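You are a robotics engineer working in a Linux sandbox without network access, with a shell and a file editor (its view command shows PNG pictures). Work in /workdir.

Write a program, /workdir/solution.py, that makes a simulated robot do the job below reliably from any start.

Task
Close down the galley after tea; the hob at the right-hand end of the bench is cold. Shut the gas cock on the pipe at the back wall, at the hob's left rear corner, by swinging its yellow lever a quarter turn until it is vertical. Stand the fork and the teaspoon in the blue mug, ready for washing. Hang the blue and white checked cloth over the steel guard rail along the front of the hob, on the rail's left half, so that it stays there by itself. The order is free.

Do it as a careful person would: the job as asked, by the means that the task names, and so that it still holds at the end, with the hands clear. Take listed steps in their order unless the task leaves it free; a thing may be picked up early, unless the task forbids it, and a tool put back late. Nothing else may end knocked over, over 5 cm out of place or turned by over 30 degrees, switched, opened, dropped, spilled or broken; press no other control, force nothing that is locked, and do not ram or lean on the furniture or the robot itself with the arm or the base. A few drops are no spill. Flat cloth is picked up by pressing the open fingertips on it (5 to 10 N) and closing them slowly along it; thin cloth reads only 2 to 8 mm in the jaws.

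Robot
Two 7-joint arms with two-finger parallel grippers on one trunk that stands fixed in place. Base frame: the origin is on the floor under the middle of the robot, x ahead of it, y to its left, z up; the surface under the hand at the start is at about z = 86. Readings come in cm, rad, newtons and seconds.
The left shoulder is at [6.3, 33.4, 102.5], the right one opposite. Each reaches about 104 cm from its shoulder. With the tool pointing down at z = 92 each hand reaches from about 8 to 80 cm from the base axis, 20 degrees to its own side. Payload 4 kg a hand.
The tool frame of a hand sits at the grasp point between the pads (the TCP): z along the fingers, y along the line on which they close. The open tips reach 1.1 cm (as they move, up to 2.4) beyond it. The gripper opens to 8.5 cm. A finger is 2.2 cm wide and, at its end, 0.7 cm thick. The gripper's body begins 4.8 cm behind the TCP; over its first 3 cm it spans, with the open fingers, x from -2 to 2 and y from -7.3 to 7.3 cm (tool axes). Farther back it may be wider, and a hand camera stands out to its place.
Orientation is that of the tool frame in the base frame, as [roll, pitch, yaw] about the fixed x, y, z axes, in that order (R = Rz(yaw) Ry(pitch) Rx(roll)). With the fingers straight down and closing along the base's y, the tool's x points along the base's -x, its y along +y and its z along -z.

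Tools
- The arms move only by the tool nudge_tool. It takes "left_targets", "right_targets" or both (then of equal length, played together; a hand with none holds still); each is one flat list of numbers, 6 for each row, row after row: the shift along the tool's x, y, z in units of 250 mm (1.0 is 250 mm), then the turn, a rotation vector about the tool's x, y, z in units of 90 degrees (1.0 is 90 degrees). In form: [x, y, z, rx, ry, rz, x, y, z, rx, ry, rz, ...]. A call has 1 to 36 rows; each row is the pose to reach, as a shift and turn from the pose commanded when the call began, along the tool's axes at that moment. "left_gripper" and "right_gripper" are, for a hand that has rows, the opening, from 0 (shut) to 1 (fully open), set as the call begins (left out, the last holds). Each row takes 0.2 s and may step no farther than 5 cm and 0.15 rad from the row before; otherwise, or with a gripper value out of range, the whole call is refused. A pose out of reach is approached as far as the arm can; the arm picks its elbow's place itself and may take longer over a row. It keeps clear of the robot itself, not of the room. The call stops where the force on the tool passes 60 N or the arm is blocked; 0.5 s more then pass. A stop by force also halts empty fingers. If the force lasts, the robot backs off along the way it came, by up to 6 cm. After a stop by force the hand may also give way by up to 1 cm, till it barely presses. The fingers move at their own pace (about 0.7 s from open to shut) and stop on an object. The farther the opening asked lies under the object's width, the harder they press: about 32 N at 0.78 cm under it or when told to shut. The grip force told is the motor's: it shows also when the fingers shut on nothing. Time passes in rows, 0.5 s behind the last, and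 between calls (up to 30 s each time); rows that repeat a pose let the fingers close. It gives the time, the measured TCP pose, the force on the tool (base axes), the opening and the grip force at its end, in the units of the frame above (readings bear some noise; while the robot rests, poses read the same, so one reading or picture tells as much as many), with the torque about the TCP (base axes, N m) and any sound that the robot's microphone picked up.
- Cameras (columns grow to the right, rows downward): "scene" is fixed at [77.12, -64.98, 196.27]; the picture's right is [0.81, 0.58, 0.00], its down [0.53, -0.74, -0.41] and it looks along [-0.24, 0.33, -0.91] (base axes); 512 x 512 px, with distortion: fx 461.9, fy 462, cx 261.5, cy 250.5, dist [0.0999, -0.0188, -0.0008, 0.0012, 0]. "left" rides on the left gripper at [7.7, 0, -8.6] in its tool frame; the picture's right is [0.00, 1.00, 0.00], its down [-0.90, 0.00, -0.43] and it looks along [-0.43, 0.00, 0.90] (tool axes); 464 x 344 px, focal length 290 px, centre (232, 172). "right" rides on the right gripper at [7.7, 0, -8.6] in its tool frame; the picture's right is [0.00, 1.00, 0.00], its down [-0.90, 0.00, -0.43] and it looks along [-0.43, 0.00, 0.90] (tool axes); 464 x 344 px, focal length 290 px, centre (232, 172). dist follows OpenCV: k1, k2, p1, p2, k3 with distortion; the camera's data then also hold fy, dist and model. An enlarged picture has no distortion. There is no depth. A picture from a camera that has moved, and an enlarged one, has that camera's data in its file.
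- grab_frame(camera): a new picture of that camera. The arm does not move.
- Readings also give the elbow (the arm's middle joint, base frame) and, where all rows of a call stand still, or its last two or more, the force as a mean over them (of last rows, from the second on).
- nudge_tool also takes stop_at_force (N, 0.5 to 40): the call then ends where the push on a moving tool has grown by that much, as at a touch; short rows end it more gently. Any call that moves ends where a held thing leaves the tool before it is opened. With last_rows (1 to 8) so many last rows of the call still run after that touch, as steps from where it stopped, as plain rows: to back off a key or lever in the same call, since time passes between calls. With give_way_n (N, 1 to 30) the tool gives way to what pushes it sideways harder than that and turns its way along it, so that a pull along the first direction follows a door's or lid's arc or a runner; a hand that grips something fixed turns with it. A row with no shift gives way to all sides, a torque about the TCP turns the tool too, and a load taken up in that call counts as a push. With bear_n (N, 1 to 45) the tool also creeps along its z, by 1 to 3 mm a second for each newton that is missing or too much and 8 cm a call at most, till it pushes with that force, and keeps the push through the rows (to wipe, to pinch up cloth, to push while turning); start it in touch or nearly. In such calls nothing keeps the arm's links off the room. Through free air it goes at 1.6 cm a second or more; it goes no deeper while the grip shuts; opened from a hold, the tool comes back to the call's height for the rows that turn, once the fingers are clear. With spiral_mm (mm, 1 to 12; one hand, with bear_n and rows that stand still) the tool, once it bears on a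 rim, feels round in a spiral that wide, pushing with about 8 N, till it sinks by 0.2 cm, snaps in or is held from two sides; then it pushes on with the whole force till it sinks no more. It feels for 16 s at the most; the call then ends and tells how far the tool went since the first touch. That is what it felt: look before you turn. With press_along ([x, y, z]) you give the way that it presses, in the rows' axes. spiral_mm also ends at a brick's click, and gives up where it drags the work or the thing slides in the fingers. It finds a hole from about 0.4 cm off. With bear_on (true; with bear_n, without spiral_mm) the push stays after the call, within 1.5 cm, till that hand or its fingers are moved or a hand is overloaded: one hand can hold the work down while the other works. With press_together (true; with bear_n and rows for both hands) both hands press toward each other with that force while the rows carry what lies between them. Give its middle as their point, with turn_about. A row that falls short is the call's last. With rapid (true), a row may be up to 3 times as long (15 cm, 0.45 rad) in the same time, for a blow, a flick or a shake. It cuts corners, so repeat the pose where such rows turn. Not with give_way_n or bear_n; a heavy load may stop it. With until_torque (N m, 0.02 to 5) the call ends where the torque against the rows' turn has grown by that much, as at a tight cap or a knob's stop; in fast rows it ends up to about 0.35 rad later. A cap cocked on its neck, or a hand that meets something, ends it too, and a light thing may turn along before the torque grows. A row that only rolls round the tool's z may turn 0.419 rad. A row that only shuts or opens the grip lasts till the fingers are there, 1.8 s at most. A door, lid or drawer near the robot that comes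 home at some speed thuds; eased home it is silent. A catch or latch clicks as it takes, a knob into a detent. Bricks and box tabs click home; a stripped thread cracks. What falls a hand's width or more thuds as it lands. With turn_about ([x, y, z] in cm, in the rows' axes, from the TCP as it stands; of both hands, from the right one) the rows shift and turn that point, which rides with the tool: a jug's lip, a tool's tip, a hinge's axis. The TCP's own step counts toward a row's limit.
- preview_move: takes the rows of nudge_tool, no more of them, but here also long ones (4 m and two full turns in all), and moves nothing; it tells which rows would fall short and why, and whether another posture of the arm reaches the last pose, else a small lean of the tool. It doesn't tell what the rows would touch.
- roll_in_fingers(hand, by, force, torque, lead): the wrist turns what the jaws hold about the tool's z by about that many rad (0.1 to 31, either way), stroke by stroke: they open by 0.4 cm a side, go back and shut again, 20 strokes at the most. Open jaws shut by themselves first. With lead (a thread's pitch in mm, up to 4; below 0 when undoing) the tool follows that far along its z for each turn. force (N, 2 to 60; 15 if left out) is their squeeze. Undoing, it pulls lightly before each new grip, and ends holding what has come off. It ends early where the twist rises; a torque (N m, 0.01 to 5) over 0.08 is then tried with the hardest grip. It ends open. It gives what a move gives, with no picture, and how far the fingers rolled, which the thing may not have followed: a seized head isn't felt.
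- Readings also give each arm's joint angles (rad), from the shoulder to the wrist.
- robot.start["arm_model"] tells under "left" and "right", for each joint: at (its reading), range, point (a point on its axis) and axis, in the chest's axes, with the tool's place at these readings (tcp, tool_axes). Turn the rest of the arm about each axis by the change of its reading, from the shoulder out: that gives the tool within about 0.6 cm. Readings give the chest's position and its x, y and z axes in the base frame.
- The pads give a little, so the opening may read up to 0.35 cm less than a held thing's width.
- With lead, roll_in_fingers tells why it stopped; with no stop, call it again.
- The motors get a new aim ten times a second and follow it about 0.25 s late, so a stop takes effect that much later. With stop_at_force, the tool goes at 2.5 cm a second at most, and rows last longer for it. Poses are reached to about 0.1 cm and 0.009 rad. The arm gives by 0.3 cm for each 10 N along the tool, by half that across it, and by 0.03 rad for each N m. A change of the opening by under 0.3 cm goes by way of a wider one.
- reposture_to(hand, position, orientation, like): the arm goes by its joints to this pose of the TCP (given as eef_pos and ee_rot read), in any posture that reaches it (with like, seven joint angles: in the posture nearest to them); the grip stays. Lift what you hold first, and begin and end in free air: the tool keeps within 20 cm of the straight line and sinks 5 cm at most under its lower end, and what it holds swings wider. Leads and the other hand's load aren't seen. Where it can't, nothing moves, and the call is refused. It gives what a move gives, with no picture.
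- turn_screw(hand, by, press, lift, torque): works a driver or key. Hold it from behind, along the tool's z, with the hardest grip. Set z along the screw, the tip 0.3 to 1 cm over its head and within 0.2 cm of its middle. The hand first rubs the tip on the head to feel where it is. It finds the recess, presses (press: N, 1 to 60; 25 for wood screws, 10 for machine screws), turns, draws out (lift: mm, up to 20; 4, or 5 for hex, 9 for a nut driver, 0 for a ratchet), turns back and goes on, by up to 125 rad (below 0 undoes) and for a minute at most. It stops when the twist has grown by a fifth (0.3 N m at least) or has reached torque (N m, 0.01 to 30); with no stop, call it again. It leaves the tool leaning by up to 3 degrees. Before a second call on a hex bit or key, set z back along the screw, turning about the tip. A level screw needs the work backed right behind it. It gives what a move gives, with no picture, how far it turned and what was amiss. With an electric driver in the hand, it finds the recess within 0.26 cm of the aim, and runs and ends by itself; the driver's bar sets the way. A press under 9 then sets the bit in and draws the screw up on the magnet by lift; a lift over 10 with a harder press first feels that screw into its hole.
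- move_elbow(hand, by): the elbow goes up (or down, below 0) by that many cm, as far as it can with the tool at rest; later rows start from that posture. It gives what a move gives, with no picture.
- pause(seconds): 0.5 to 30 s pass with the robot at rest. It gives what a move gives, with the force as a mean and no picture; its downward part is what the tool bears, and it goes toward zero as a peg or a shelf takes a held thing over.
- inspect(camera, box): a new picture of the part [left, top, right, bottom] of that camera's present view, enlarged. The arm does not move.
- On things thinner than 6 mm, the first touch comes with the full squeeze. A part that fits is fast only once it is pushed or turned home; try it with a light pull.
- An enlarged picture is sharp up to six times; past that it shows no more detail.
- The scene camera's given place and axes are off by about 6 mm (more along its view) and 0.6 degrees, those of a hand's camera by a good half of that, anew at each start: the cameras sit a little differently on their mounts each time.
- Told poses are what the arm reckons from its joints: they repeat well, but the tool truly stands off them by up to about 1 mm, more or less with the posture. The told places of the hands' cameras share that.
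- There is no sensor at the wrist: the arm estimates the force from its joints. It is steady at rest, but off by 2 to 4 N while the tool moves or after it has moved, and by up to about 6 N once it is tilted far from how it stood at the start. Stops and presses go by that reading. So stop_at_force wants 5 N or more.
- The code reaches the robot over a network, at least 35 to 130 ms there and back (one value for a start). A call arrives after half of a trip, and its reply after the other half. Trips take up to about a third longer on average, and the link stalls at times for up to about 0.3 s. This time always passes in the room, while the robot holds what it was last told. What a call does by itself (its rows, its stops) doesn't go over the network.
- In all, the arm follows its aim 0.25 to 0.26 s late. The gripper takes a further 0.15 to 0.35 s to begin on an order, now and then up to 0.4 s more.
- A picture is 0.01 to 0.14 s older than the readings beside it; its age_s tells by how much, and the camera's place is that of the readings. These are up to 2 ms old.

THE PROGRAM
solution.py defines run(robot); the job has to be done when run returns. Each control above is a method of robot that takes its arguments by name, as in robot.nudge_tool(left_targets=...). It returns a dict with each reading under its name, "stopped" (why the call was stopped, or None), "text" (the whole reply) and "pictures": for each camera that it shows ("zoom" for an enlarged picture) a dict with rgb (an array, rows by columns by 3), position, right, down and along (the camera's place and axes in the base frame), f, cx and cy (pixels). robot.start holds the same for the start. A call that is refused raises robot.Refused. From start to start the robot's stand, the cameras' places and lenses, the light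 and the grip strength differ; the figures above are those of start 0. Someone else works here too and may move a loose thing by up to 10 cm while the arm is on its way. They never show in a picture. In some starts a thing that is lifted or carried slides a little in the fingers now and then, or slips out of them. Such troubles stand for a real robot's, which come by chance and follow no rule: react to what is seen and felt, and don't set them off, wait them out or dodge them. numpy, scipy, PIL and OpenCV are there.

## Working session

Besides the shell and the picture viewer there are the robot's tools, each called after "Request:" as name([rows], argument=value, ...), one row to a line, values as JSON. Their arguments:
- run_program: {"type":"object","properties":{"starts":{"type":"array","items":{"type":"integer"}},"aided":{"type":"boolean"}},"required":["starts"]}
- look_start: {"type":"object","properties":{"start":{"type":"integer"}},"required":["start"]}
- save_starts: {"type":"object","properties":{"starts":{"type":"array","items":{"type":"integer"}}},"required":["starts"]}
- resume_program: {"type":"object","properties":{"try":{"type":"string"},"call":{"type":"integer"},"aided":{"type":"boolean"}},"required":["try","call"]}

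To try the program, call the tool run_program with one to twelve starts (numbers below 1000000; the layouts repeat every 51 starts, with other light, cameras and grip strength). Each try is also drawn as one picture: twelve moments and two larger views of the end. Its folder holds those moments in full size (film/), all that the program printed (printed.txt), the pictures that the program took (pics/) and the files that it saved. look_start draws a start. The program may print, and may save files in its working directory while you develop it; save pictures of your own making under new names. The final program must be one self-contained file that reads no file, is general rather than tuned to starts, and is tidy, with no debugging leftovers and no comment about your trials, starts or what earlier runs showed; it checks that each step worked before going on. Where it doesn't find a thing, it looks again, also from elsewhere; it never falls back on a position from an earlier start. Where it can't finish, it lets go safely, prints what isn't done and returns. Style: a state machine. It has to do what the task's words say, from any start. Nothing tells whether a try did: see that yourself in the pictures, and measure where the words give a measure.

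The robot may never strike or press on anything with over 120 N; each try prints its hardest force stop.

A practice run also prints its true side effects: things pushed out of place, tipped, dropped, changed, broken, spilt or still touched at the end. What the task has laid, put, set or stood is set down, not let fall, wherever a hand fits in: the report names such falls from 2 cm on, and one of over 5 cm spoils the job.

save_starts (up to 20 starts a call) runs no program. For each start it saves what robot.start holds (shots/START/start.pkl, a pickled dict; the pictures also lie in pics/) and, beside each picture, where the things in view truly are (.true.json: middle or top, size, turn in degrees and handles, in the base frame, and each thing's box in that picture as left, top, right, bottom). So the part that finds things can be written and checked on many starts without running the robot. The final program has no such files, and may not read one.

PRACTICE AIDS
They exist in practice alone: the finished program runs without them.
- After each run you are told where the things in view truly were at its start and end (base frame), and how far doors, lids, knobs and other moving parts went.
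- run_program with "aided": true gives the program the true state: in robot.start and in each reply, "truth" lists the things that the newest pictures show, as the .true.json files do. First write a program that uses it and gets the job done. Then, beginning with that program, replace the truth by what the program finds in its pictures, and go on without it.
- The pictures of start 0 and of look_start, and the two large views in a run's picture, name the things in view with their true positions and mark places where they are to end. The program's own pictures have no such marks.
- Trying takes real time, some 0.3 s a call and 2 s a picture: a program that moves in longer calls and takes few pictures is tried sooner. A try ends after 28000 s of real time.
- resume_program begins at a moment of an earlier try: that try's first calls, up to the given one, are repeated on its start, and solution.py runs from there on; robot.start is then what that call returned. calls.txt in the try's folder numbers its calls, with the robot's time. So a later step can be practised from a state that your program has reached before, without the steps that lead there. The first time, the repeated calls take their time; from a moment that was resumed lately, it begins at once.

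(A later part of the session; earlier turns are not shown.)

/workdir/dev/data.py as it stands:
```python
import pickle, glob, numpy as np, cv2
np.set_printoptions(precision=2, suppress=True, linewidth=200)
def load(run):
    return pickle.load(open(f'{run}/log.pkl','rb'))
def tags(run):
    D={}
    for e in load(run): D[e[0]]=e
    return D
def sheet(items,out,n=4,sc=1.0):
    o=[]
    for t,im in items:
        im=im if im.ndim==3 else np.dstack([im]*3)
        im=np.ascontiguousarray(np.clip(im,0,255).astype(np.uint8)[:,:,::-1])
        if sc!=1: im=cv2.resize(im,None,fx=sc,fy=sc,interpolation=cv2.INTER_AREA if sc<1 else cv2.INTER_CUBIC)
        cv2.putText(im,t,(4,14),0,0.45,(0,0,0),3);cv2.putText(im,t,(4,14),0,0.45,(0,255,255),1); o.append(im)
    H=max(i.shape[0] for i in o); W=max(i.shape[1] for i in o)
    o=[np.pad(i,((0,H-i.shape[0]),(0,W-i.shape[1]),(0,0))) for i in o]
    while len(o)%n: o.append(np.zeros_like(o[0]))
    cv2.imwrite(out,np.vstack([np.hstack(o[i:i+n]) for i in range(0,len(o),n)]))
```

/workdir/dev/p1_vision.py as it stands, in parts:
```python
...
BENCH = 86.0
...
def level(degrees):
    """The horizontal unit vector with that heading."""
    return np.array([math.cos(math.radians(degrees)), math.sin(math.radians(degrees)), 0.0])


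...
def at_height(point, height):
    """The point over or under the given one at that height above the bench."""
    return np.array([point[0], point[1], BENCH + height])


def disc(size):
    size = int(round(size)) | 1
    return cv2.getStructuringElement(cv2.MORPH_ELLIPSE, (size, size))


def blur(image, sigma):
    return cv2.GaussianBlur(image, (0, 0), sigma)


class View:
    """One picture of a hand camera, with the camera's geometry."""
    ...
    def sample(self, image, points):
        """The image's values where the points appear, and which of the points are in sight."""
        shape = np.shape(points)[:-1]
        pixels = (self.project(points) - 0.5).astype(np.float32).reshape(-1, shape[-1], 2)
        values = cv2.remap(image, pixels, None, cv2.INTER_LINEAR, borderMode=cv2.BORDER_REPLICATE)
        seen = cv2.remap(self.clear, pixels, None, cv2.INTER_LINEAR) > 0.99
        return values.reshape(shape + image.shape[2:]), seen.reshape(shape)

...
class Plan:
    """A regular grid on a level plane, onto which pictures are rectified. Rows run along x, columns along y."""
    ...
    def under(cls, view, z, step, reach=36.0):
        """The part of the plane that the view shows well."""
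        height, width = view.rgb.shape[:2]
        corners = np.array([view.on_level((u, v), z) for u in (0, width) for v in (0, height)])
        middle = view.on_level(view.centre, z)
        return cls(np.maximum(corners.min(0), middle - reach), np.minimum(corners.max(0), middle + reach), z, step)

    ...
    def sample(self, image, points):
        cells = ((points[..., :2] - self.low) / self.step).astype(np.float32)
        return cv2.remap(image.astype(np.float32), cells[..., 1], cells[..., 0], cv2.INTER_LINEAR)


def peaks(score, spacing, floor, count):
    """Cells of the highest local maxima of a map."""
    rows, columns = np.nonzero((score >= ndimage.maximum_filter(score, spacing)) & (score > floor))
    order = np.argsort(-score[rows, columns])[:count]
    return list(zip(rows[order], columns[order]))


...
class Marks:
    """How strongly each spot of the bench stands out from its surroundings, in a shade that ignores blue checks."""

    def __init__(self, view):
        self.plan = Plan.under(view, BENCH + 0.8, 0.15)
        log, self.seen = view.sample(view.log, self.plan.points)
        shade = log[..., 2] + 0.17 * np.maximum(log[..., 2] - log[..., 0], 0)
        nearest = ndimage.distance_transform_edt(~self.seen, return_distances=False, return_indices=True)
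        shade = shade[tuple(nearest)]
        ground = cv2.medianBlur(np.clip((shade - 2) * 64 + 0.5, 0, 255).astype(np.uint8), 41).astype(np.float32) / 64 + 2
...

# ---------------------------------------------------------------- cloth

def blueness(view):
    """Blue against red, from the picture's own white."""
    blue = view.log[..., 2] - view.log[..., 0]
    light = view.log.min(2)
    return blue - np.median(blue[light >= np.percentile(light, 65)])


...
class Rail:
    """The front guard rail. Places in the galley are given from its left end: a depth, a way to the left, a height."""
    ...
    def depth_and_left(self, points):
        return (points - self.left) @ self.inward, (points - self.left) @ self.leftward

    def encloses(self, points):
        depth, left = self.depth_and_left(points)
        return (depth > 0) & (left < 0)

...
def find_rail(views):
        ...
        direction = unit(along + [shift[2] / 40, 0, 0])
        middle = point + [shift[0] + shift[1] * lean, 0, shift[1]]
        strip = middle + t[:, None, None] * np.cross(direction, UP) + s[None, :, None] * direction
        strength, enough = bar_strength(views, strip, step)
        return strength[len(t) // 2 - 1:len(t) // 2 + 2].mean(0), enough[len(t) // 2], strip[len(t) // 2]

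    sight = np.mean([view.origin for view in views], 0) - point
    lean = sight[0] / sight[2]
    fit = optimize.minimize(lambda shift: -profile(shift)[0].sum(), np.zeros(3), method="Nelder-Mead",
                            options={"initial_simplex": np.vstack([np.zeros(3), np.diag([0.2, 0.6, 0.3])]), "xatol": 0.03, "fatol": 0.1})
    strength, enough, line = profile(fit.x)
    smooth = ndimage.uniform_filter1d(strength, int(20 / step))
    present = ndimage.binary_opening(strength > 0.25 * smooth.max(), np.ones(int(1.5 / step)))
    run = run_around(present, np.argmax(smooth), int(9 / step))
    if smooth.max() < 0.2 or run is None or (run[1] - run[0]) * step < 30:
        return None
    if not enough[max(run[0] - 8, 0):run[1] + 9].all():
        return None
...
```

```bash
cd /workdir/dev; cat > new_cut.py <<'E'
# ---------------------------------------------------------------- cutlery

@dataclass
class Piece:
    """A piece of cutlery that lies on the bench: its handle's end, the heading toward its head, its length."""

    end: np.ndarray
    degrees: float
    length: float

    @property
    def along(self):
        return level(self.degrees)

    def at(self, s, t=0.0):
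        """The points that lie s along the piece from the handle's end and t to its side."""
        return self.end + np.multiply.outer(s, self.along) + np.multiply.outer(t, level(self.degrees + 90))

    def patch(self, first, last, offsets, count=12):
        return self.at(*np.meshgrid(np.linspace(first, last, count), offsets))

    def parts(self):
        """The end, three stretches of the handle, the head and the tip: each as the patch it covers and those beside it."""
        core, wide, length = (-0.2, 0, 0.2), np.linspace(-1, 1, 5), self.length
        marks = np.linspace(0.3, length - 5, 4)
        return ([(self.patch(0, 0.8, core), [self.patch(-1.1, -0.3, core)])]
                + [(self.patch(a, b, core), [self.patch(a, b, side * np.array([1.3, 1.6])) for side in (-1, 1)]) for a, b in zip(marks, marks[1:])]
                + [(self.patch(length - 3.4, length - 1.2, wide), [self.patch(length - 4, length, side * np.array([2.2, 2.5])) for side in (-1, 1)]),
                   (self.patch(length - 0.9, length, wide / 2), [self.patch(length + 0.3, length + 1.2, wide / 2)])])


class Marks:
    """How strongly each spot of the bench stands out from its surroundings, in a shade that ignores blue checks."""

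    WEIGHTS = np.array([0.5, 1, 1, 1, 1.5, 0.5]) / 5.5

    def __init__(self, view):
        self.plan = Plan.under(view, BENCH + 0.8, 0.15)
        unchecked = view.log[..., 2] + np.interp(blueness(view), (0, 0.11, 0.5, 0.85), (0, 0.1, 0.27, 0.3)).astype(np.float32)
        shade, seen = view.sample(unchecked, self.plan.points)
        shade = shade[tuple(ndimage.distance_transform_edt(~seen, return_distances=False, return_indices=True))]
        ground = cv2.medianBlur(np.clip((shade - 2) * 64 + 0.5, 0, 255).astype(np.uint8), 41).astype(np.float32) / 64 + 2
        ink = np.maximum(np.abs(shade - blur(ground, 2)), cv2.morphologyEx(shade, cv2.MORPH_GRADIENT, disc(3)))
        self.ink = np.clip((cv2.morphologyEx(ink, cv2.MORPH_CLOSE, disc(3)) - 0.08) / 0.35, 0, 1) * seen

    def contrasts(self, piece):
        def mean(patch):
            return self.plan.sample(self.ink, patch).mean()

        return np.array([mean(inside) - np.mean([mean(patch) for patch in beside]) for inside, beside in piece.parts()])

    def guesses(self, length, allowed, count=6):
        """The poses in which a piece of this length best matches the marks."""
        ink, step, half = cv2.resize(self.ink, None, fx=0.5, fy=0.5, interpolation=cv2.INTER_AREA), 2 * self.plan.step, 45
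        headings, scores = np.arange(0, 360, 5), []
        for degrees in headings:
            kernel = np.zeros((2 * half + 1, 2 * half + 1), np.float32)
            for weight, (inside, beside) in zip(self.WEIGHTS, Piece(-length / 2 * level(degrees), degrees, length).parts()):
                for share, patch in [(1, inside)] + [(-1 / len(beside), patch) for patch in beside]:
                    cells = np.round(patch[..., :2].reshape(-1, 2) / step + half).astype(int)
                    np.add.at(kernel, tuple(cells.T), weight * share / len(cells))
            scores.append(cv2.filter2D(ink, -1, kernel, borderType=cv2.BORDER_CONSTANT))
        middles = self.plan.points[:2 * ink.shape[0]:2, :2 * ink.shape[1]:2]
        best, turn = np.max(scores, 0) * allowed(middles), headings[np.argmax(scores, 0)]
        return [Piece(middles[cell] - length / 2 * level(turn[cell]), turn[cell], length) for cell in peaks(best, 11, 0.25, count)]

    def fit(self, piece, weights=WEIGHTS):
        """The piece moved a little, to where it matches the marks best."""
        def varied(change):
            return Piece(piece.at(change[0], change[1]), piece.degrees + math.degrees((change[2] - change[1]) / piece.length),
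                         piece.length + change[3] - change[0])

        def misfit(change):
            return 0.01 * (change[3] - change[0]) ** 2 - weights @ self.contrasts(varied(change))

        options = {"initial_simplex": np.vstack([np.zeros(4), 0.4 * np.eye(4)]), "xatol": 0.03, "fatol": 0.003}
        return varied(optimize.minimize(misfit, np.zeros(4), method="Nelder-Mead", options=options).x)

E
cat > t_cut.py <<'E'
from data import *
import time,sys
exec(open('p1_vision.py').read()); exec(open('new_cut.py').read())
S=[]
for r in sorted(glob.glob('../runs/010_*')):
    dy=[0,10,5][int(r.split('start')[1])%3]
    for tag,pic,T,p,R,o in load(r):
        if tag[0] in 'VRC' and tag not in('C2','C3','C4','V3','V4') or tag.startswith('lostV') or tag=='E1':
            tr={n:(np.array(T[n]['centre']),T[n]['yaw']) for n in ('fork','teaspoon') if n in T and T[n]['centre'][2]<88}
            S.append((r[-7:]+' '+tag,pic,o,dy,tr))
P=load('../runs/011_start0')
for i in [0,1,2,4,14,15,22,23,24,25,28,29]+list(range(32,50))+[52,53]:
    tr={'teaspoon':([31,-45,86],-90) if i<28 else ([30.6,-36.5,86],-91) if i<32 else ([31.6,-36.7,86],-68)}
    if i<20: tr['fork']=([63,-20,86],-90)
    S.append((f's0 {i}',P[i][2],P[i][3],0,tr))
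def one(a):
    n,pic,o,dy,tr=a; out=[]
    rail=Rail(np.array([38,-36.4+dy,94]),np.array([38,-84+dy,94]))
    v=View(pic,o); M=Marks(v)
    for name,L in (('fork',19.),('teaspoon',14.)):
        t0=time.time()
        def allowed(p):
            d,l=rail.depth_and_left(p); return ~rail.encloses(p)&(d>-14)&(d<58)
        hit=False
        for g in M.guesses(L,allowed):
            f=M.fit(g); c=M.contrasts(f); mid=f.at(f.length/2)
            true=name in tr and np.linalg.norm((mid-tr[name][0])[:2])<2 and level(tr[name][1])@f.along>.98
            hit|=true
            out.append((true,name,n,mid[:2],f.degrees,f.length,c,M.WEIGHTS@c,(mid-tr[name][0])[:2] if true else 0))
        if not hit and name in tr:
            pts=np.array([np.array(tr[name][0])+level(tr[name][1])*s for s in np.linspace(-L/2,L/2,10)]); pts[:,2]=86.8
            fr=v.sample(v.shade,pts)[1].mean()
            if fr>.7: out.append((None,name,n,fr))
    return out
from multiprocessing import Pool
cv2.setNumThreads(1)
with Pool(8) as p: O=sum(p.map(one,S),[])
print('missed',[o for o in O if o[0] is None])
f=lambda o:print(o[1][:4],o[2],o[3],'%.0f len %.1f'%(o[4],o[5]),o[6],'%.2f'%o[7],o[8])
print('TRUE worst of',sum(o[0]==True for o in O)); [f(o) for o in sorted([o for o in O if o[0]],key=lambda o:o[6][1:5].min())[:16]]
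print('FALSE best'); [f(o) for o in sorted([o for o in O if o[0]==False],key=lambda o:-min(o[6][1:5].min(),o[6].min()+.15))[:16]]
for nm in ('fork','teaspoon'):
    a=np.array([[*o[8],o[5]] for o in O if o[0] and o[1]==nm]); print(nm,a.mean(0),a.std(0),a.min(0),a.max(0))
E
nproc; time python3 t_cut.py
```

```text
2
missed [(None, 'teaspoon', '_start1 R3', np.float64(0.8)), (None, 'teaspoon', '_start1 R1', np.float64(1.0)), (None, 'teaspoon', 'start12 R3', np.float64(1.0)), (None, 'teaspoon', 'start12 R1', np.float64(1.0)), (None, 'teaspoon', 'start15 R3', np.float64(1.0)), (None, 'teaspoon', 'start15 R1', np.float64(1.0)), (None, 'teaspoon', '_start2 R3', np.float64(1.0)), (None, 'teaspoon', '_start2 R1', np.float64(1.0)), (None, 'teaspoon', '_start3 R3', np.float64(1.0)), (None, 'teaspoon', '_start3 R1', np.float64(1.0)), (None, 'teaspoon', '_start5 R3', np.float64(1.0)), (None, 'teaspoon', '_start5 R1', np.float64(1.0)), (None, 'teaspoon', '_start7 R3', np.float64(0.8)), (None, 'teaspoon', '_start7 R1', np.float64(1.0)), (None, 'teaspoon', '_start9 R3', np.float64(1.0)), (None, 'teaspoon', '_start9 R1', np.float64(1.0)), (None, 'teaspoon', 's0 4', np.float64(1.0)), (None, 'teaspoon', 's0 32', np.float64(0.9)), (None, 'teaspoon', 's0 34', np.float64(0.9))]
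TRUE worst of 50
teas s0 44 [ 31.63 -36.29] 289 len 13.9 [ 0.95  0.34 -0.    0.41  0.88  0.97] 0.55 [0.03 0.41]
teas s0 46 [ 31.07 -35.36] 284 len 11.6 [0.93 1.   0.96 0.75 0.   0.  ] 0.58 [-0.53  1.34]
teas s0 46 [ 31.09 -35.38] 284 len 11.5 [0.96 1.   0.96 0.75 0.   0.  ] 0.58 [-0.51  1.32]
teas s0 49 [ 32.4  -37.71] 286 len 10.7 [0.33 0.64 0.75 0.44 0.76 0.95] 0.66 [ 0.8  -1.01]
teas s0 28 [ 31.06 -36.69] 271 len 13.8 [0.97 0.88 0.71 0.51 0.91 0.94] 0.80 [ 0.46 -0.19]
teas _start9 R2 [ 31.16 -45.5 ] 270 len 14.1 [0.98 0.75 0.65 0.69 0.85 0.91] 0.78 [ 0.16 -0.5 ]
teas s0 52 [ 32.   -37.59] 291 len 11.0 [0.94 0.99 0.99 0.66 0.69 0.55] 0.80 [ 0.4  -0.89]
teas _start2 R2 [ 31.1  -39.91] 269 len 13.6 [0.99 0.92 0.98 0.68 0.88 0.9 ] 0.88 [0.1  0.09]
teas _start1 R2 [ 31.03 -34.82] 268 len 13.9 [0.76 0.81 0.89 0.69 0.93 0.88] 0.84 [0.03 0.18]
teas _start9 R4 [ 31.13 -46.55] 271 len 12.5 [0.81 0.99 1.   0.7  0.98 0.83] 0.90 [ 0.13 -1.55]
teas start15 R2 [ 30.98 -45.  ] 270 len 13.9 [0.99 0.99 0.96 0.71 0.92 0.95] 0.91 [-0.02 -0.  ]
teas s0 1 [ 31.13 -44.82] 269 len 13.8 [0.99 0.97 0.94 0.72 0.89 0.98] 0.90 [0.13 0.18]
teas s0 37 [ 31.52 -36.73] 290 len 13.7 [0.87 0.86 0.88 0.73 0.98 0.84] 0.87 [-0.08 -0.03]
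teas s0 2 [ 31.09 -45.38] 269 len 13.7 [0.81 0.95 1.   0.75 0.97 0.78] 0.90 [ 0.09 -0.38]
teas s0 43 [ 31.58 -36.69] 290 len 13.5 [0.82 0.86 0.92 0.76 0.86 0.82] 0.84 [-0.02  0.01]
fork _start5 V2 [ 63.03 -14.89] 270 len 19.1 [0.98 1.   1.   0.76 1.   0.96] 0.95 [0.03 0.11]
FALSE best
teas s0 34 [ 35.66 -37.52] 265 len 13.2 [0.98 0.93 1.   0.93 0.8  0.66] 0.89 0
fork _start1 R2 [ 44.29 -22.11] 0 len 17.4 [0.77 0.92 0.99 0.99 0.79 1.  ] 0.90 0
teas _start5 R1 [ 27.27 -74.01] 275 len 12.0 [0.94 0.98 0.87 0.97 0.78 0.97] 0.90 0
teas _start3 V1 [ 25.98 -54.8 ] 265 len 12.9 [0.9  0.86 0.77 0.97 0.77 0.76] 0.83 0
fork s0 53 [ 46.29 -33.2 ] -0 len 18.8 [0.73 1.   1.   1.   0.76 0.99] 0.91 0
teas s0 41 [69.87  0.82] 247 len 11.4 [0.71 0.95 0.94 0.92 0.74 0.64] 0.84 0
fork start15 V1 [ 37.06 -49.12] 272 len 20.0 [0.92 0.79 0.85 0.91 0.73 0.94] 0.83 0
fork s0 37 [ 46.6  -35.67] -0 len 18.6 [0.84 0.94 0.83 0.73 0.75 0.91] 0.82 0
teas _start7 V1 [ 26.9  -54.88] 92 len 12.7 [0.96 0.95 0.93 0.88 0.8  0.57] 0.86 0
fork s0 24 [ 46.66 -35.53] -0 len 18.3 [0.77 0.95 0.88 0.72 0.77 0.89] 0.83 0
teas _start5 R1 [ 32.82 -77.13] 198 len 13.9 [0.87 0.96 0.72 0.85 0.72 0.82] 0.81 0
fork _start9 V1 [ 37.04 -49.47] 89 len 19.6 [1.   0.81 0.98 0.91 0.78 0.55] 0.84 0
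teas s0 38 [ 26.14 -44.89] 89 len 10.3 [0.96 0.96 1.   1.   0.68 0.52] 0.86 0
fork s0 39 [ 46.43 -31.43] 176 len 16.9 [0.52 0.81 0.95 1.   0.78 0.65] 0.82 0
fork start12 E1 [ 45.44 -33.57] 2 len 18.3 [0.93 0.94 1.   1.   0.67 0.91] 0.88 0
teas _start2 R4 [ 35.05 -75.96] 98 len 14.2 [0.99 0.76 0.92 0.8  0.66 0.78] 0.79 0
fork [ 0.01  0.17 19.18] [0.19 0.29 0.42] [-0.27 -0.53 18.06] [ 0.48  0.59 19.64]
teaspoon [ 0.04 -0.02 13.51] [0.28 0.55 0.81] [-0.53 -1.55 10.75] [ 0.8   1.34 14.11]
real	1m2.519s
user	2m1.496s
sys	0m1.601s
```

```bash
cd /workdir/dev; python3 - <<'E'
s=open('new_cut.py').read()
a=s.index('    def parts(self):'); b=s.index('class Marks:')
s=s[:a]+'''    def parts(self):
        """The end, three stretches of handle, the head, its two shoulders and the tip: the patch of each and those beside it."""
        core, wide, length = np.array([-0.2, 0, 0.2]), np.linspace(-1, 1, 5), self.length
        cuts, head, neck = np.linspace(0.3, length - 5, 4), (length - 3.4, length - 1.4), (length - 8, length - 6)
        return [(self.patch(0, 0.8, core), [self.patch(-1.1, -0.3, core), self.patch(-2.5, -0.3, core)]),
                *((self.patch(*stretch, core), [self.patch(*stretch, core + side) for side in (-1.5, 1.5)]) for stretch in zip(cuts, cuts[1:])),
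                (self.patch(*head, wide), [self.patch(length - 4, length, core + side) for side in (-2.4, 2.4)]),
                *((self.patch(*head, core + side), [self.patch(*neck, core + side)]) for side in (-0.95, 0.95)),
                (self.patch(length - 0.9, length, wide / 2), [self.patch(length + 0.3, length + 1.2, wide / 2)])]


'''+s[b:]
s=s.replace("np.array([0.5, 1, 1, 1, 1.5, 0.5]) / 5.5","np.array([1, 2, 2, 2, 2, 1, 1, 1]) / 12")
s=s.replace("def __init__(self, view):","def __init__(self, view, rail):")
s=s.replace("""        self.ink = np.clip((cv2.morphologyEx(ink, cv2.MORPH_CLOSE, disc(3)) - 0.08) / 0.35, 0, 1) * seen
""","""        ink = np.clip((cv2.morphologyEx(ink, cv2.MORPH_CLOSE, disc(3)) - 0.08) / 0.35, 0, 1)
        share = (rail.left[2] - self.plan.z) / (view.origin[2] - self.plan.z)
        hob = rail.encloses(self.plan.points) | rail.encloses(self.plan.points + share * (view.origin - self.plan.points), margin=0.8)
        pale = ground > np.percentile(ground[seen], 90) - 1.0
        self.ink = np.where(seen & pale & ~hob, ink, 0.5).astype(np.float32)
""")
s=s.replace("length, allowed, count=6","length, count=4").replace("np.max(scores, 0) * allowed(middles)","np.max(scores, 0)").replace("borderType=cv2.BORDER_CONSTANT","borderType=cv2.BORDER_REPLICATE")
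open('new_cut.py','w').write(s)
s=open('p1_vision.py').read()
s=s.replace('''    def encloses(self, points):
        depth, left = self.depth_and_left(points)
        return (depth > 0) & (left < 0)''','''    def encloses(self, points, margin=0.0):
        depth, left = self.depth_and_left(points)
        return (depth > -margin) & (left < margin)''')
open('p1_vision.py','w').write(s)
s=open('t_cut.py').read()
s=s.replace("Marks(v)","Marks(v,rail)").replace("M.guesses(L,allowed)","M.guesses(L)").replace("Pool(8)","Pool(2)").replace("tag not in('C2',","tag not in('R1','R3','C2',")
s=s.replace("key=lambda o:o[6][1:5].min())","key=lambda o:o[7])").replace("key=lambda o:-min(o[6][1:5].min(),o[6].min()+.15)","key=lambda o:-o[7]")
open('t_cut.py','w').write(s)
E
time python3 t_cut.py
```

```text
missed []
TRUE worst of 54
teas s0 53 [ 31.38 -36.28] 291 len 13.4 [ 0.26  0.24  0.25  0.48  0.84  0.49  0.95 -0.01] 0.44 [-0.22  0.42]
teas _start1 R4 [ 30.79 -35.17] 273 len 13.9 [0.49 0.   0.23 0.78 0.99 0.96 0.72 0.86] 0.59 [-0.21 -0.17]
teas _start7 R4 [ 31.33 -35.44] 275 len 14.1 [0.48 0.   0.15 0.87 0.92 1.   0.84 0.83] 0.59 [ 0.33 -0.44]
teas s0 44 [ 31.62 -36.33] 289 len 13.9 [0.96 0.4  0.24 0.4  0.88 0.5  0.96 0.96] 0.60 [0.02 0.37]
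teas s0 49 [ 31.57 -35.64] 288 len 14.9 [0.7  0.26 0.41 0.73 0.82 0.97 0.9  0.95] 0.66 [-0.03  1.06]
teas s0 34 [ 31.75 -37.18] 292 len 13.6 [0.63 0.95 0.78 0.75 0.34 0.51 0.99 0.22] 0.67 [ 0.15 -0.48]
teas s0 4 [ 30.9  -44.69] 265 len 13.6 [0.98 0.73 0.7  0.6  0.51 0.97 0.93 0.92] 0.74 [-0.1   0.31]
teas s0 32 [ 31.75 -36.97] 292 len 13.6 [0.32 0.89 0.94 0.66 0.75 0.99 0.95 0.67] 0.78 [ 0.15 -0.27]
teas _start9 R2 [ 31.15 -45.49] 270 len 14.0 [0.99 0.75 0.65 0.68 0.85 0.91 0.9  0.93] 0.80 [ 0.15 -0.49]
teas s0 28 [ 30.99 -36.71] 270 len 13.8 [0.83 0.88 0.7  0.53 0.89 0.88 0.95 0.94] 0.80 [ 0.39 -0.21]
fork _start9 V2 [ 63.03 -20.46] 269 len 19.5 [ 0.97  1.    1.    0.9   0.91  0.39 -0.06  0.76] 0.81 [ 0.03 -0.46]
teas s0 52 [ 32.09 -37.52] 292 len 11.2 [0.4  0.97 0.98 0.65 0.78 0.99 0.94 0.66] 0.81 [ 0.49 -0.82]
fork start12 V2 [ 63.01 -19.74] 269 len 19.0 [0.98 1.   1.   0.87 0.97 0.55 0.09 0.63] 0.83 [0.01 0.26]
teas _start2 R4 [ 31.04 -40.61] 270 len 13.5 [0.48 0.95 0.93 0.82 0.86 0.88 0.73 0.8 ] 0.83 [ 0.04 -0.61]
fork start15 V2 [ 62.98 -19.79] 270 len 19.2 [0.99 1.   1.   0.88 0.99 0.52 0.09 0.68] 0.84 [-0.02  0.21]
fork _start5 V2 [ 62.98 -14.92] 269 len 19.1 [0.98 1.   1.   0.77 1.   0.58 0.02 0.98] 0.84 [-0.02  0.08]
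FALSE best
teas _start3 V2 [ 62.89 -18.13] 270 len 15.6 [0.98 1.   1.   1.   0.99 0.97 0.83 0.01] 0.90 0
teas _start1 V2 [63.28 -7.74] 270 len 15.5 [0.94 1.   1.   1.   0.98 0.89 0.75 0.09] 0.89 0
teas start12 V2 [ 63.21 -18.06] 270 len 15.3 [0.94 1.   1.   1.   1.   0.88 0.75 0.  ] 0.88 0
teas s0 14 [ 63.2  -18.02] 269 len 15.1 [0.9  1.   1.   1.   0.98 0.85 0.84 0.03] 0.88 0
teas _start9 V2 [ 63.16 -18.62] 269 len 15.4 [0.91 0.99 0.99 1.   0.97 0.84 0.81 0.06] 0.88 0
teas _start2 V2 [ 63.03 -12.98] 269 len 15.2 [0.95 1.   1.   1.   0.97 0.85 0.71 0.03] 0.87 0
teas start15 V2 [ 63.14 -18.1 ] 270 len 15.5 [ 0.95  1.    0.99  1.    0.95  0.82  0.63 -0.  ] 0.86 0
teas _start7 V2 [ 63.46 -10.27] 266 len 13.6 [0.31 0.98 0.92 0.97 0.99 0.93 0.93 0.23] 0.84 0
teas _start5 V2 [ 63.12 -13.27] 270 len 15.6 [ 0.97  1.    1.    0.99  0.84  0.57  0.67 -0.03] 0.82 0
teas s0 15 [ 62.91 -19.18] 269 len 14.6 [0.28 0.99 1.   1.   1.   0.72 0.81 0.  ] 0.82 0
fork s0 25 [ 30.73 -42.99] 271 len 18.3 [0.   0.15 1.   0.99 1.   1.   0.97 0.93] 0.76 0
teas _start5 V2 [ 63.1  -15.35] 269 len 14.1 [0.   0.99 0.99 0.97 0.95 0.82 0.53 0.  ] 0.76 0
fork _start3 V1 [ 30.76 -42.63] 269 len 18.4 [0.   0.17 1.   0.98 0.98 1.   0.9  0.99] 0.76 0
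fork _start9 V1 [ 30.87 -43.39] 269 len 18.4 [0.   0.17 1.   0.96 1.   0.99 0.87 0.92] 0.75 0
teas _start5 R4 [ 26.77 -58.41] 95 len 14.0 [0.19 0.85 0.99 0.96 0.75 0.6  0.64 0.49] 0.75 0
teas s0 41 [69.71  0.69] 246 len 11.9 [0.72 0.95 0.7  0.73 0.75 0.97 0.43 0.55] 0.74 0
fork [ 0.01  0.41 18.67] [0.18 0.48 0.65] [-0.27 -0.46 17.6 ] [ 0.39  1.38 19.47]
teaspoon [ 0.07 -0.05 13.73] [0.22 0.48 0.48] [-0.29 -1.62 11.24] [ 0.71  1.06 14.94]
real	0m48.333s
user	1m25.973s
sys	0m0.968s
```

```bash
cd /workdir/dev; python3 - <<'E'
s=open('new_cut.py').read()
s=s.replace("(length - 3.4, length - 1.4), (length - 8, length - 6)","(length - 3.6, length - 1.6), (length - 10, length - 8)")
s=s.replace("*((self.patch(*head, core + side), [self.patch(*neck, core + side)]) for side in (-0.95, 0.95))","*((self.patch(*head, core + side), [self.patch(*neck, core + 1.2 * side)]) for side in (-0.9, 0.9))")
s=s.replace("np.array([1, 2, 2, 2, 2, 1, 1, 1]) / 12","np.array([2, 2, 2, 2, 2, 1, 1, 2]) / 14")
open('new_cut.py','w').write(s)
s=open('t_cut.py').read()
s=s.replace("key=lambda o:-o[7])[:16]","key=lambda o:-min(o[7]-.4,o[6].min()))[:10]").replace("key=lambda o:o[7])[:16]","key=lambda o:min(o[7]-.4,o[6].min()))[:14]")
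s=s.replace("if o[0] and o[1]==nm","if o[0] and o[1]==nm and o[6].min()>.35")
open('t_cut.py','w').write(s)
E
time python3 t_cut.py
```

```text
missed []
TRUE worst of 54
teas s0 53 [ 31.49 -36.5 ] 290 len 13.3 [ 0.29  0.23  0.25  0.52  0.83  0.49  0.91 -0.01] 0.40 [-0.11  0.2 ]
teas _start1 R4 [ 30.68 -35.11] 275 len 13.9 [0.5  0.   0.18 0.8  0.99 0.74 0.5  0.91] 0.57 [-0.32 -0.11]
teas s0 33 [ 31.79 -36.27] 290 len 14.1 [0.96 0.64 0.03 0.   0.22 0.01 0.25 0.93] 0.42 [0.19 0.43]
teas s0 34 [ 31.8  -37.11] 293 len 13.5 [0.64 0.95 0.74 0.7  0.37 0.59 0.97 0.27] 0.64 [ 0.2  -0.41]
teas s0 44 [ 31.7  -36.32] 289 len 13.9 [0.97 0.4  0.25 0.36 0.88 0.5  0.93 0.98] 0.65 [0.1  0.38]
teas s0 49 [ 31.6  -35.64] 287 len 14.9 [0.69 0.27 0.42 0.71 0.83 0.57 0.89 0.95] 0.66 [0.   1.06]
teas s0 32 [ 31.77 -36.95] 292 len 13.6 [0.32 0.89 0.94 0.65 0.75 1.   0.91 0.68] 0.74 [ 0.17 -0.25]
teas s0 4 [ 30.89 -44.72] 266 len 13.6 [0.99 0.71 0.7  0.6  0.51 0.98 0.62 0.93] 0.75 [-0.11  0.28]
teas s0 52 [ 32.12 -37.56] 293 len 11.1 [0.46 0.98 0.98 0.64 0.81 1.   0.93 0.68] 0.79 [ 0.52 -0.86]
fork s0 15 [ 62.81 -20.04] 269 len 19.0 [0.96 1.   1.   0.83 0.99 0.97 0.76 0.4 ] 0.86 [-0.19 -0.04]
teas s0 28 [ 31.05 -36.73] 271 len 13.8 [0.84 0.88 0.71 0.51 0.9  0.99 0.88 0.94] 0.82 [ 0.45 -0.23]
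teas _start9 R2 [ 31.14 -45.5 ] 270 len 14.0 [0.99 0.74 0.65 0.68 0.84 1.   0.94 0.93] 0.83 [ 0.14 -0.5 ]
teas _start2 R4 [ 31.17 -40.69] 271 len 13.6 [0.48 0.96 0.97 0.71 0.9  0.97 0.96 0.85] 0.83 [ 0.17 -0.69]
teas _start5 R4 [ 31.75 -40.99] 271 len 13.6 [0.5  0.82 0.99 0.79 0.96 0.9  0.91 0.9 ] 0.84 [ 0.75 -0.99]
FALSE best
teas start12 V2 [ 63.17 -22.57] 267 len 14.1 [0.46 0.99 1.   0.78 0.97 0.95 0.95 0.86] 0.86 0
teas _start1 V2 [ 63.24 -11.96] 266 len 14.4 [0.49 0.95 1.   0.81 0.93 0.88 0.88 0.71] 0.82 0
teas _start2 V2 [ 62.98 -16.11] 265 len 13.4 [0.36 0.91 1.   0.97 0.93 0.85 0.95 0.37] 0.78 0
teas _start9 V2 [ 63.15 -23.12] 267 len 14.5 [0.35 0.93 1.   0.83 0.9  0.91 0.76 0.78] 0.80 0
teas s0 41 [69.91  0.99] 248 len 11.8 [0.72 0.96 0.76 0.7  0.73 0.96 0.44 0.63] 0.74 0
teas _start5 V2 [ 63.17 -17.06] 267 len 14.8 [0.34 0.97 0.98 0.72 0.99 0.82 0.89 0.97] 0.83 0
teas _start3 V2 [67.02  0.29] 219 len 13.7 [0.82 0.44 0.88 0.83 0.71 0.71 0.62 0.74] 0.73 0
teas start15 V2 [67.51  0.79] 223 len 13.7 [0.79 0.5  0.87 0.86 0.72 0.77 0.5  0.66] 0.72 0
teas s0 15 [ 62.81 -21.58] 266 len 13.6 [0.38 0.97 1.   0.91 0.99 0.84 0.97 0.32] 0.78 0
teas _start5 R4 [ 15.13 -63.48] 352 len 14.6 [0.62 0.75 0.69 0.67 0.71 0.56 0.76 0.72] 0.69 0
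fork [ 0.07  0.05 19.24] [0.17 0.25 0.21] [-0.19 -0.56 18.99] [ 0.43  0.43 19.6 ]
teaspoon [ 0.09 -0.08 13.7 ] [0.24 0.46 0.5 ] [-0.35 -1.57 11.1 ] [ 0.75  0.51 14.15]
real	0m49.454s
user	1m28.256s
sys	0m0.935s
```

```bash
cd /workdir/dev; cat > t_dbg.py <<'E'
import sys
from data import *
exec(open('p1_vision.py').read()); exec(open('new_cut.py').read())
def show(n,pic,o,dy):
    rail=Rail(np.array([38,-36.4+dy,94]),np.array([38,-84+dy,94]))
    v=View(pic,o); M=Marks(v,rail)
    im=np.dstack([M.ink*255]*3).astype(np.uint8)
    for L in (14,19):
      for g in M.guesses(L):
        s=M.fit(g); c=M.contrasts(s)
        if c.min()>.2:
            e=[((q[:2]-M.plan.low)/M.plan.step).astype(int) for q in (s.end,s.at(s.length))]
            cv2.line(im,(e[0][1],e[0][0]),(e[1][1],e[1][0]),(0,255,0) if L==14 else (255,0,0),1)
    return [(n,pic['rgb']),(n,im[::-1,::-1])]
it=[]
P=load('../runs/011_start0')
it+=show('41',P[41][2],8.5,0)+show('44',P[44][2],8.5,0)
it+=show('3 V2',tags('../runs/010_start3')['V2'][1],8.5,0)+show('5 R4',tags('../runs/010_start5')['R4'][1],8.5,5)
sheet(it,'s2.png',n=4,sc=1)
E
python3 t_dbg.py
```

```text
(no output)
```

View /workdir/dev/s2.png

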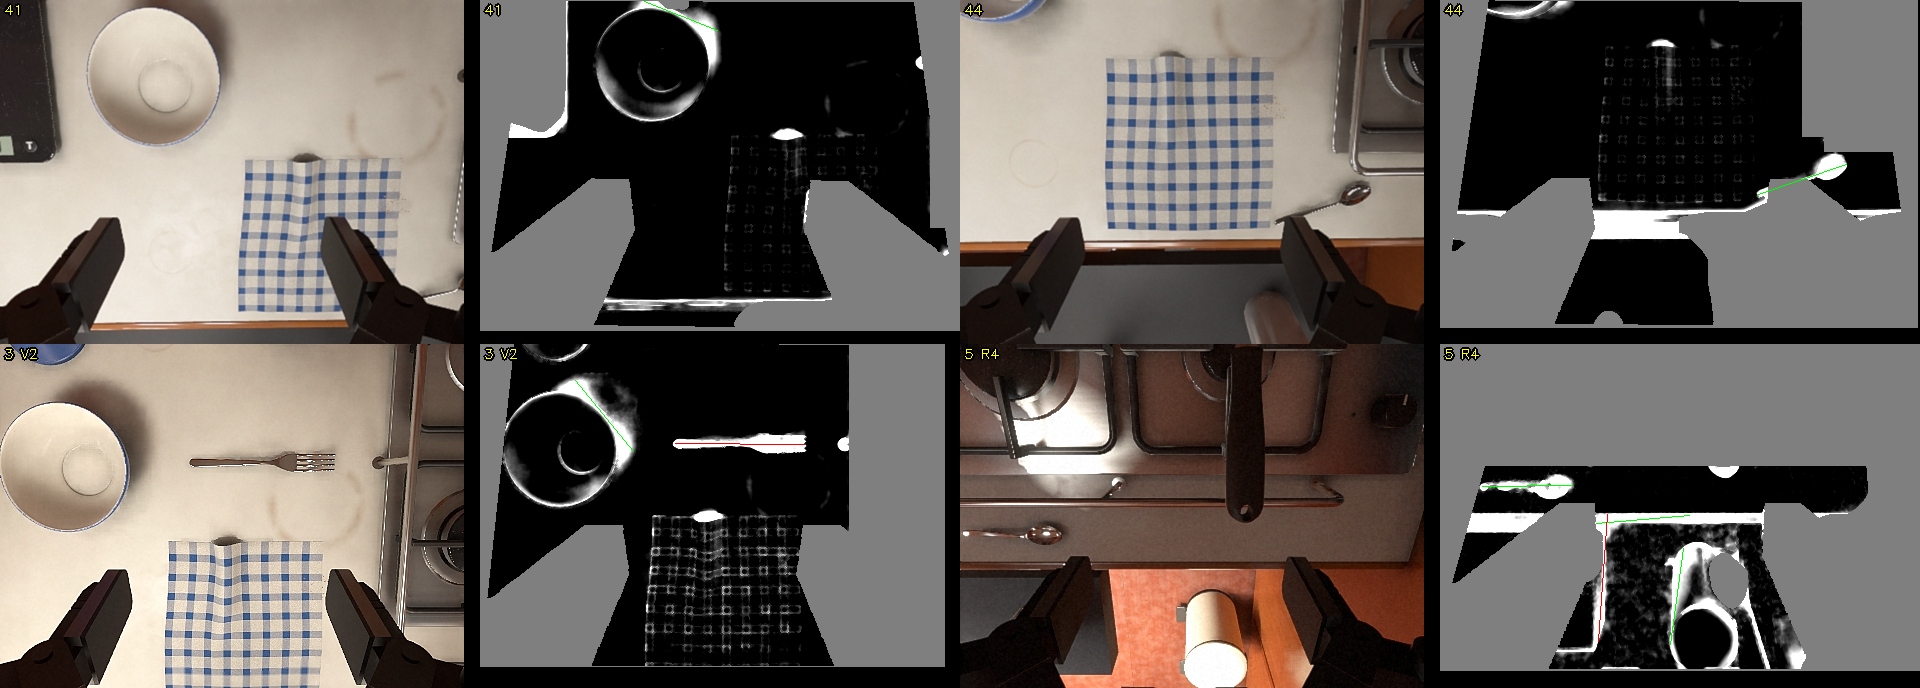

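```bash
cd /workdir/dev; python3 - <<'E'
s=open('new_cut.py').read()
s=s.replace("""        ink = np.maximum(np.abs(shade - blur(ground, 2)), cv2.morphologyEx(shade, cv2.MORPH_GRADIENT, disc(3)))
""","""        edges = cv2.morphologyEx(shade, cv2.MORPH_GRADIENT, disc(3))
        ink = np.maximum(0.8 * edges, np.minimum(np.abs(shade - blur(ground, 2)), cv2.dilate(edges, disc(7))))
""")
s=s.replace("self.ink = np.where(seen & pale & ~hob, ink, 0.5)","depth, _ = rail.depth_and_left(self.plan.points)\n        self.ink = np.where(seen & pale & ~hob & (depth > -14) & (depth < 62), ink, 0.5)")
open('new_cut.py','w').write(s)
E
time python3 t_cut.py
```

```text
missed []
TRUE worst of 55
teas s0 53 [ 31.5  -36.49] 291 len 13.3 [ 0.28  0.24  0.25  0.45  0.82  0.49  0.9  -0.  ] 0.39 [-0.1   0.21]
teas _start1 R4 [ 30.66 -35.12] 274 len 13.9 [0.5  0.   0.16 0.82 0.98 0.73 0.49 0.75] 0.55 [-0.34 -0.12]
teas _start7 R4 [ 31.26 -35.37] 274 len 14.1 [0.5  0.   0.1  0.86 0.97 0.74 0.53 0.76] 0.55 [ 0.26 -0.37]
teas s0 33 [ 31.78 -36.26] 290 len 13.9 [0.97 0.8  0.04 0.   0.2  0.01 0.23 0.93] 0.44 [0.18 0.44]
teas s0 34 [ 31.84 -37.03] 293 len 13.3 [0.64 0.91 0.64 0.6  0.39 0.65 0.98 0.27] 0.61 [ 0.24 -0.33]
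teas s0 32 [ 31.76 -36.91] 292 len 13.6 [0.22 0.82 0.92 0.57 0.75 1.   0.91 0.67] 0.70 [ 0.16 -0.21]
teas s0 44 [ 31.65 -36.34] 289 len 13.8 [0.98 0.39 0.24 0.35 0.89 0.5  0.9  0.96] 0.64 [0.05 0.36]
teas s0 49 [ 31.54 -35.63] 287 len 14.9 [0.69 0.26 0.41 0.74 0.82 0.53 0.9  0.94] 0.65 [-0.06  1.07]
teas s0 4 [ 30.9  -44.71] 265 len 13.5 [0.98 0.65 0.63 0.49 0.71 0.96 0.61 0.91] 0.74 [-0.1   0.29]
teas s0 52 [ 32.1  -37.58] 292 len 11.1 [0.46 0.98 0.98 0.59 0.8  1.   0.93 0.58] 0.77 [ 0.5  -0.88]
teas _start2 R4 [ 31.16 -40.73] 271 len 13.5 [0.45 0.92 0.83 0.58 0.88 0.98 0.93 0.87] 0.78 [ 0.16 -0.73]
fork s0 15 [ 62.8  -20.03] 269 len 19.0 [0.96 1.   1.   0.74 0.96 0.91 0.78 0.39] 0.84 [-0.2  -0.03]
teas _start1 R2 [ 31.02 -34.89] 267 len 13.7 [0.67 0.7  0.83 0.68 0.95 1.   0.88 0.83] 0.80 [0.02 0.11]
teas s0 28 [ 30.88 -36.71] 268 len 13.6 [0.82 0.85 0.58 0.51 0.99 1.   0.9  0.9 ] 0.80 [ 0.28 -0.21]
FALSE best
fork s0 25 [ 30.65 -45.18] 270 len 14.3 [0.94 1.   1.   0.99 0.99 1.   0.96 0.86] 0.96 0
teas start12 V2 [ 63.19 -22.6 ] 267 len 14.0 [0.44 0.97 1.   0.55 0.93 0.95 0.91 0.76] 0.80 0
teas s0 15 [ 62.79 -21.22] 266 len 13.3 [0.38 0.97 1.   0.95 0.96 0.78 0.94 0.34] 0.78 0
teas _start7 V2 [ 63.44 -10.42] 265 len 13.6 [0.52 0.95 0.91 0.98 0.86 0.81 0.97 0.32] 0.78 0
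teas _start5 V2 [ 63.17 -17.09] 267 len 14.7 [0.32 0.96 0.99 0.49 0.99 0.8  0.89 0.97] 0.80 0
teas _start9 V2 [ 63.14 -23.03] 266 len 14.4 [0.38 0.89 0.98 0.63 0.78 0.8  0.69 0.62] 0.72 0
teas s0 14 [ 63.13 -21.97] 267 len 14.7 [0.28 0.93 1.   0.56 0.93 0.92 0.88 0.71] 0.76 0
teas _start9 V2 [69.48  1.78] 245 len 10.6 [0.77 0.85 0.8  0.93 0.42 0.7  0.26 0.47] 0.67 0
fork _start5 R2 [ 26.62 -45.09] 93 len 18.6 [0.5  0.96 0.93 0.67 0.75 0.77 0.29 0.26] 0.66 0
teas _start2 V2 [ 62.96 -15.86] 267 len 13.4 [0.25 0.97 0.99 0.97 0.91 0.89 0.9  0.39] 0.77 0
fork [ 0.05  0.06 19.27] [0.17 0.24 0.18] [-0.2  -0.55 18.96] [ 0.4   0.32 19.54]
teaspoon [ 0.06 -0.08 13.61] [0.23 0.46 0.5 ] [-0.38 -1.6  11.11] [ 0.65  0.5  14.09]
real	0m47.471s
user	1m26.032s
sys	0m0.877s
```

```bash
cd /workdir/dev; python3 - <<'E'
s=open('new_cut.py').read()
s=s.replace("""    def at(self, s, t=0.0):""","""    @property
    def middle(self):
        return self.at(self.length / 2)

    def at(self, s, t=0.0):""")
s=s.replace("""        depth, _ = rail.depth_and_left(self.plan.points)
        self.ink = np.where(seen & pale & ~hob & (depth > -14) & (depth < 62), ink, 0.5).astype(np.float32)
""","""        depth, _ = rail.depth_and_left(self.plan.points)
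        self.ink = blur(np.where(seen & pale & ~hob & (depth > -14) & (depth < 62), ink, 0.5).astype(np.float32), 1.0)
""")
s=s.replace('''    """How strongly each spot of the bench stands out from its surroundings, in a shade that ignores blue checks."""
''','''    """How strongly each spot of the bench stands out, from 0 to 1, in a shade that ignores blue checks; 0.5 if unknown."""
''')
s=s.rstrip('\n')+'''


def find_cutlery(view, rail):
    """The pieces of cutlery that lie on the bench."""
    marks, found = Marks(view, rail), []
    for length in (19, 14):
        for piece in map(marks.fit, marks.guesses(length)):
            contrasts = marks.contrasts(piece)
            is_new = all(np.linalg.norm(piece.middle - other.middle) > 4.5 for other in found)
            if is_new and contrasts.min() > 0.22 and marks.WEIGHTS @ contrasts > 0.68:
                found.append(piece)
    return found


def retrace_handle(view, rail, piece):
    """The piece, corrected by a close view of its handle; None if the handle is no longer about there."""
    marks = Marks(view, rail)
    seen = marks.fit(piece, np.array([1, 1, 1, 0.5, 0, 0, 0, 0]) / 3.5)
    stayed = np.linalg.norm(seen.end - piece.end) < 1.6 and abs(seen.degrees - piece.degrees) < 8
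    return Piece(seen.end, seen.degrees, piece.length) if stayed and marks.contrasts(seen)[:3].min() > 0.3 else None


'''
open('new_cut.py','w').write(s)
p=open('p1_vision.py').read()
a=p.index('# ---------------------------------------------------------------- cutlery'); b=p.index('# ---------------------------------------------------------------- cloth')
open('old_cut.py','w').write(p[a:b])
open('p1_vision.py','w').write(p[:a]+s+p[b:])
E
cat > t_close.py <<'E'
from data import *
exec(open('p1_vision.py').read())
S=[]
for run in sorted(glob.glob('../runs/010_*')):
    dy=[0,10,5][int(run.split('start')[1])%3]
    for tag,pic,T,p,R,o in load(run):
        if tag.startswith('P2'):
            name=tag[2:]; S.append((run[-7:],name,pic,o,dy,T[name]['centre'],T[name]['yaw']))
P=load('../runs/011_start0')
for i,name,c,y in ((16,'fork',[63,-20,0],-90),(17,'fork',[63,-20,0],-90),(26,'teaspoon',[31,-45,0],-90),(27,'teaspoon',[31,-45,0],-90),(30,'teaspoon',[30.8,-36.5,0],-91),(31,'teaspoon',[30.8,-36.5,0],-91)):
    S.append((f's0 {i}',name,P[i][2],P[i][3],0,c,y))
for n,name,pic,o,dy,c,yaw in S:
    rail=Rail(np.array([38,-36.4+dy,94]),np.array([38,-84+dy,94]))
    L={'fork':19.5,'teaspoon':14}[name]; T=Piece(at_height(np.array(c)-level(yaw)*L/2,.8),yaw,L); v=View(pic,o); M=Marks(v,rail); out=[]
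    for ds,dt,da in ((0,0,0),(.6,.6,2),(-.6,-.6,-3),(2.5,0,0),(0,2,0)):
        s=retrace_handle(v,rail,Piece(T.at(ds,dt),yaw+da,L))
        out.append(None if s is None else np.round([(s.end-T.end)@T.along,(s.at(4)-T.end)@level(yaw+90),s.degrees-yaw],1))
    print(n,name[:4],M.contrasts(T)[:4],*out)
E
python3 t_close.py
```

```text
_start1 fork [0.94 0.98 0.81 0.79] [-0.   0.1  0.7] [-0.1  0.1  1.2] [-0.   0.1  0.8] None None
_start1 teas [0.9  0.96 0.9  0.85] [-0.1 -0.1  1. ] [-0.1 -0.1  0.9] [-0.1 -0.1  0.8] None None
start12 fork [0.81 0.96 0.87 0.83] [ 0.2 -0.1  1.1] [ 0.2 -0.1  1.1] [ 0.2 -0.1  1.1] None None
start12 teas [0.69 0.74 0.71 0.82] [-0.  -0.3  2.3] [-0.  -0.3  2.2] [-0.  -0.3  2.1] None None
start12 teas [0.84 0.93 0.74 0.78] [ 0.1 -0.2  0. ] [ 0.1 -0.2  0.1] [ 0.1 -0.2  0.1] None None
start15 fork [0.9  0.99 0.88 0.81] [ 0.1 -0.   0.9] [ 0.1 -0.   0.8] [ 0.1 -0.   0.8] None None
start15 teas [0.88 0.95 0.84 0.66] [ 0.  -0.1 -0.8] [ 0.  -0.1 -0.2] [ 0.1 -0.1 -0.1] [ 2.8 -0.1  7.4] None
_start2 fork [0.9  0.98 0.87 0.84] [ 0.1 -0.   0.5] [ 0.1 -0.  -0.1] [ 0.1 -0.   0.4] None None
_start2 teas [0.87 0.91 0.83 0.87] [-0.  -0.2  1.3] [-0.  -0.2  1.2] [-0.  -0.2  1.1] None None
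_start3 fork [0.52 0.92 0.72 0.09] [ 0.5  0.2 -2.2] [ 0.5  0.2 -2.1] [ 0.5  0.2 -2.2] None None
_start3 fork [0.73 0.96 0.86 0.82] [0.3 0.1 0.7] [ 0.4  0.2 -0. ] [0.3 0.1 0.9] None None
_start3 teas [0.82 0.96 0.82 0.87] [ 0.2 -0.   0.7] [ 0.2 -0.   0.7] [ 0.2 -0.   0.7] None None
_start5 fork [0.84 0.97 0.91 0.79] [-0.1 -0.1  1.2] [-0.2 -0.1  1.2] [-0.1 -0.1  1.2] None None
_start5 teas [0.72 0.88 0.82 0.82] [-0.3 -0.2  1.2] [-0.3 -0.2  1.1] [-0.3 -0.2  1.1] None None
_start7 fork [0.89 0.97 0.67 0.69] [-0.  -0.2 -0.2] [-0.  -0.2 -0.3] [-0.1 -0.2 -0.1] None None
_start7 teas [0.81 0.85 0.7  0.65] [-0.2 -0.2  0.6] [-0.2 -0.2  0.5] [-0.2 -0.2  0.5] None None
_start9 fork [0.91 0.97 0.73 0.69] [-0.1  0.2  0.9] [-0.1  0.2  0.8] [-0.1  0.2  0.9] None None
_start9 teas [0.86 0.95 0.85 0.82] [-0.1  0.1 -0.2] [-0.1  0.2  1.2] [-0.1  0.1 -0.2] [1.2 0.1 4.8] None
s0 16 fork [0.83 0.94 0.75 0.35] [ 0.1 -0.3  0.6] [ 0.1 -0.3  0.6] [ 0.1 -0.3  0.7] None None
s0 17 fork [0.89 0.75 0.45 0.41] [-0.  -0.2  1.7] [-0.1 -0.2  1.6] [-0.1 -0.3  1.7] None None
s0 26 teas [0.69 0.7  0.39 0.42] [-0.  -0.4  0. ] [-0.  -0.4  0.4] [-0.  -0.4  0.2] None None
s0 27 teas [0.71 0.52 0.27 0.33] [-0.2 -0.4 -0. ] None [-0.2 -0.4 -0.1] [ 2.1 -0.4  6.1] None
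s0 30 teas [ 0.83  0.89  0.47 -0.02] [ 0.  -0.4 -2.2] [ 0.  -0.4 -2.4] [ 0.  -0.4 -2.5] None None
s0 31 teas [0.78 0.54 0.35 0.15] [-0.2 -0.4 -1.9] [-0.2 -0.4 -1.8] [-0.2 -0.4 -1.8] None None
```

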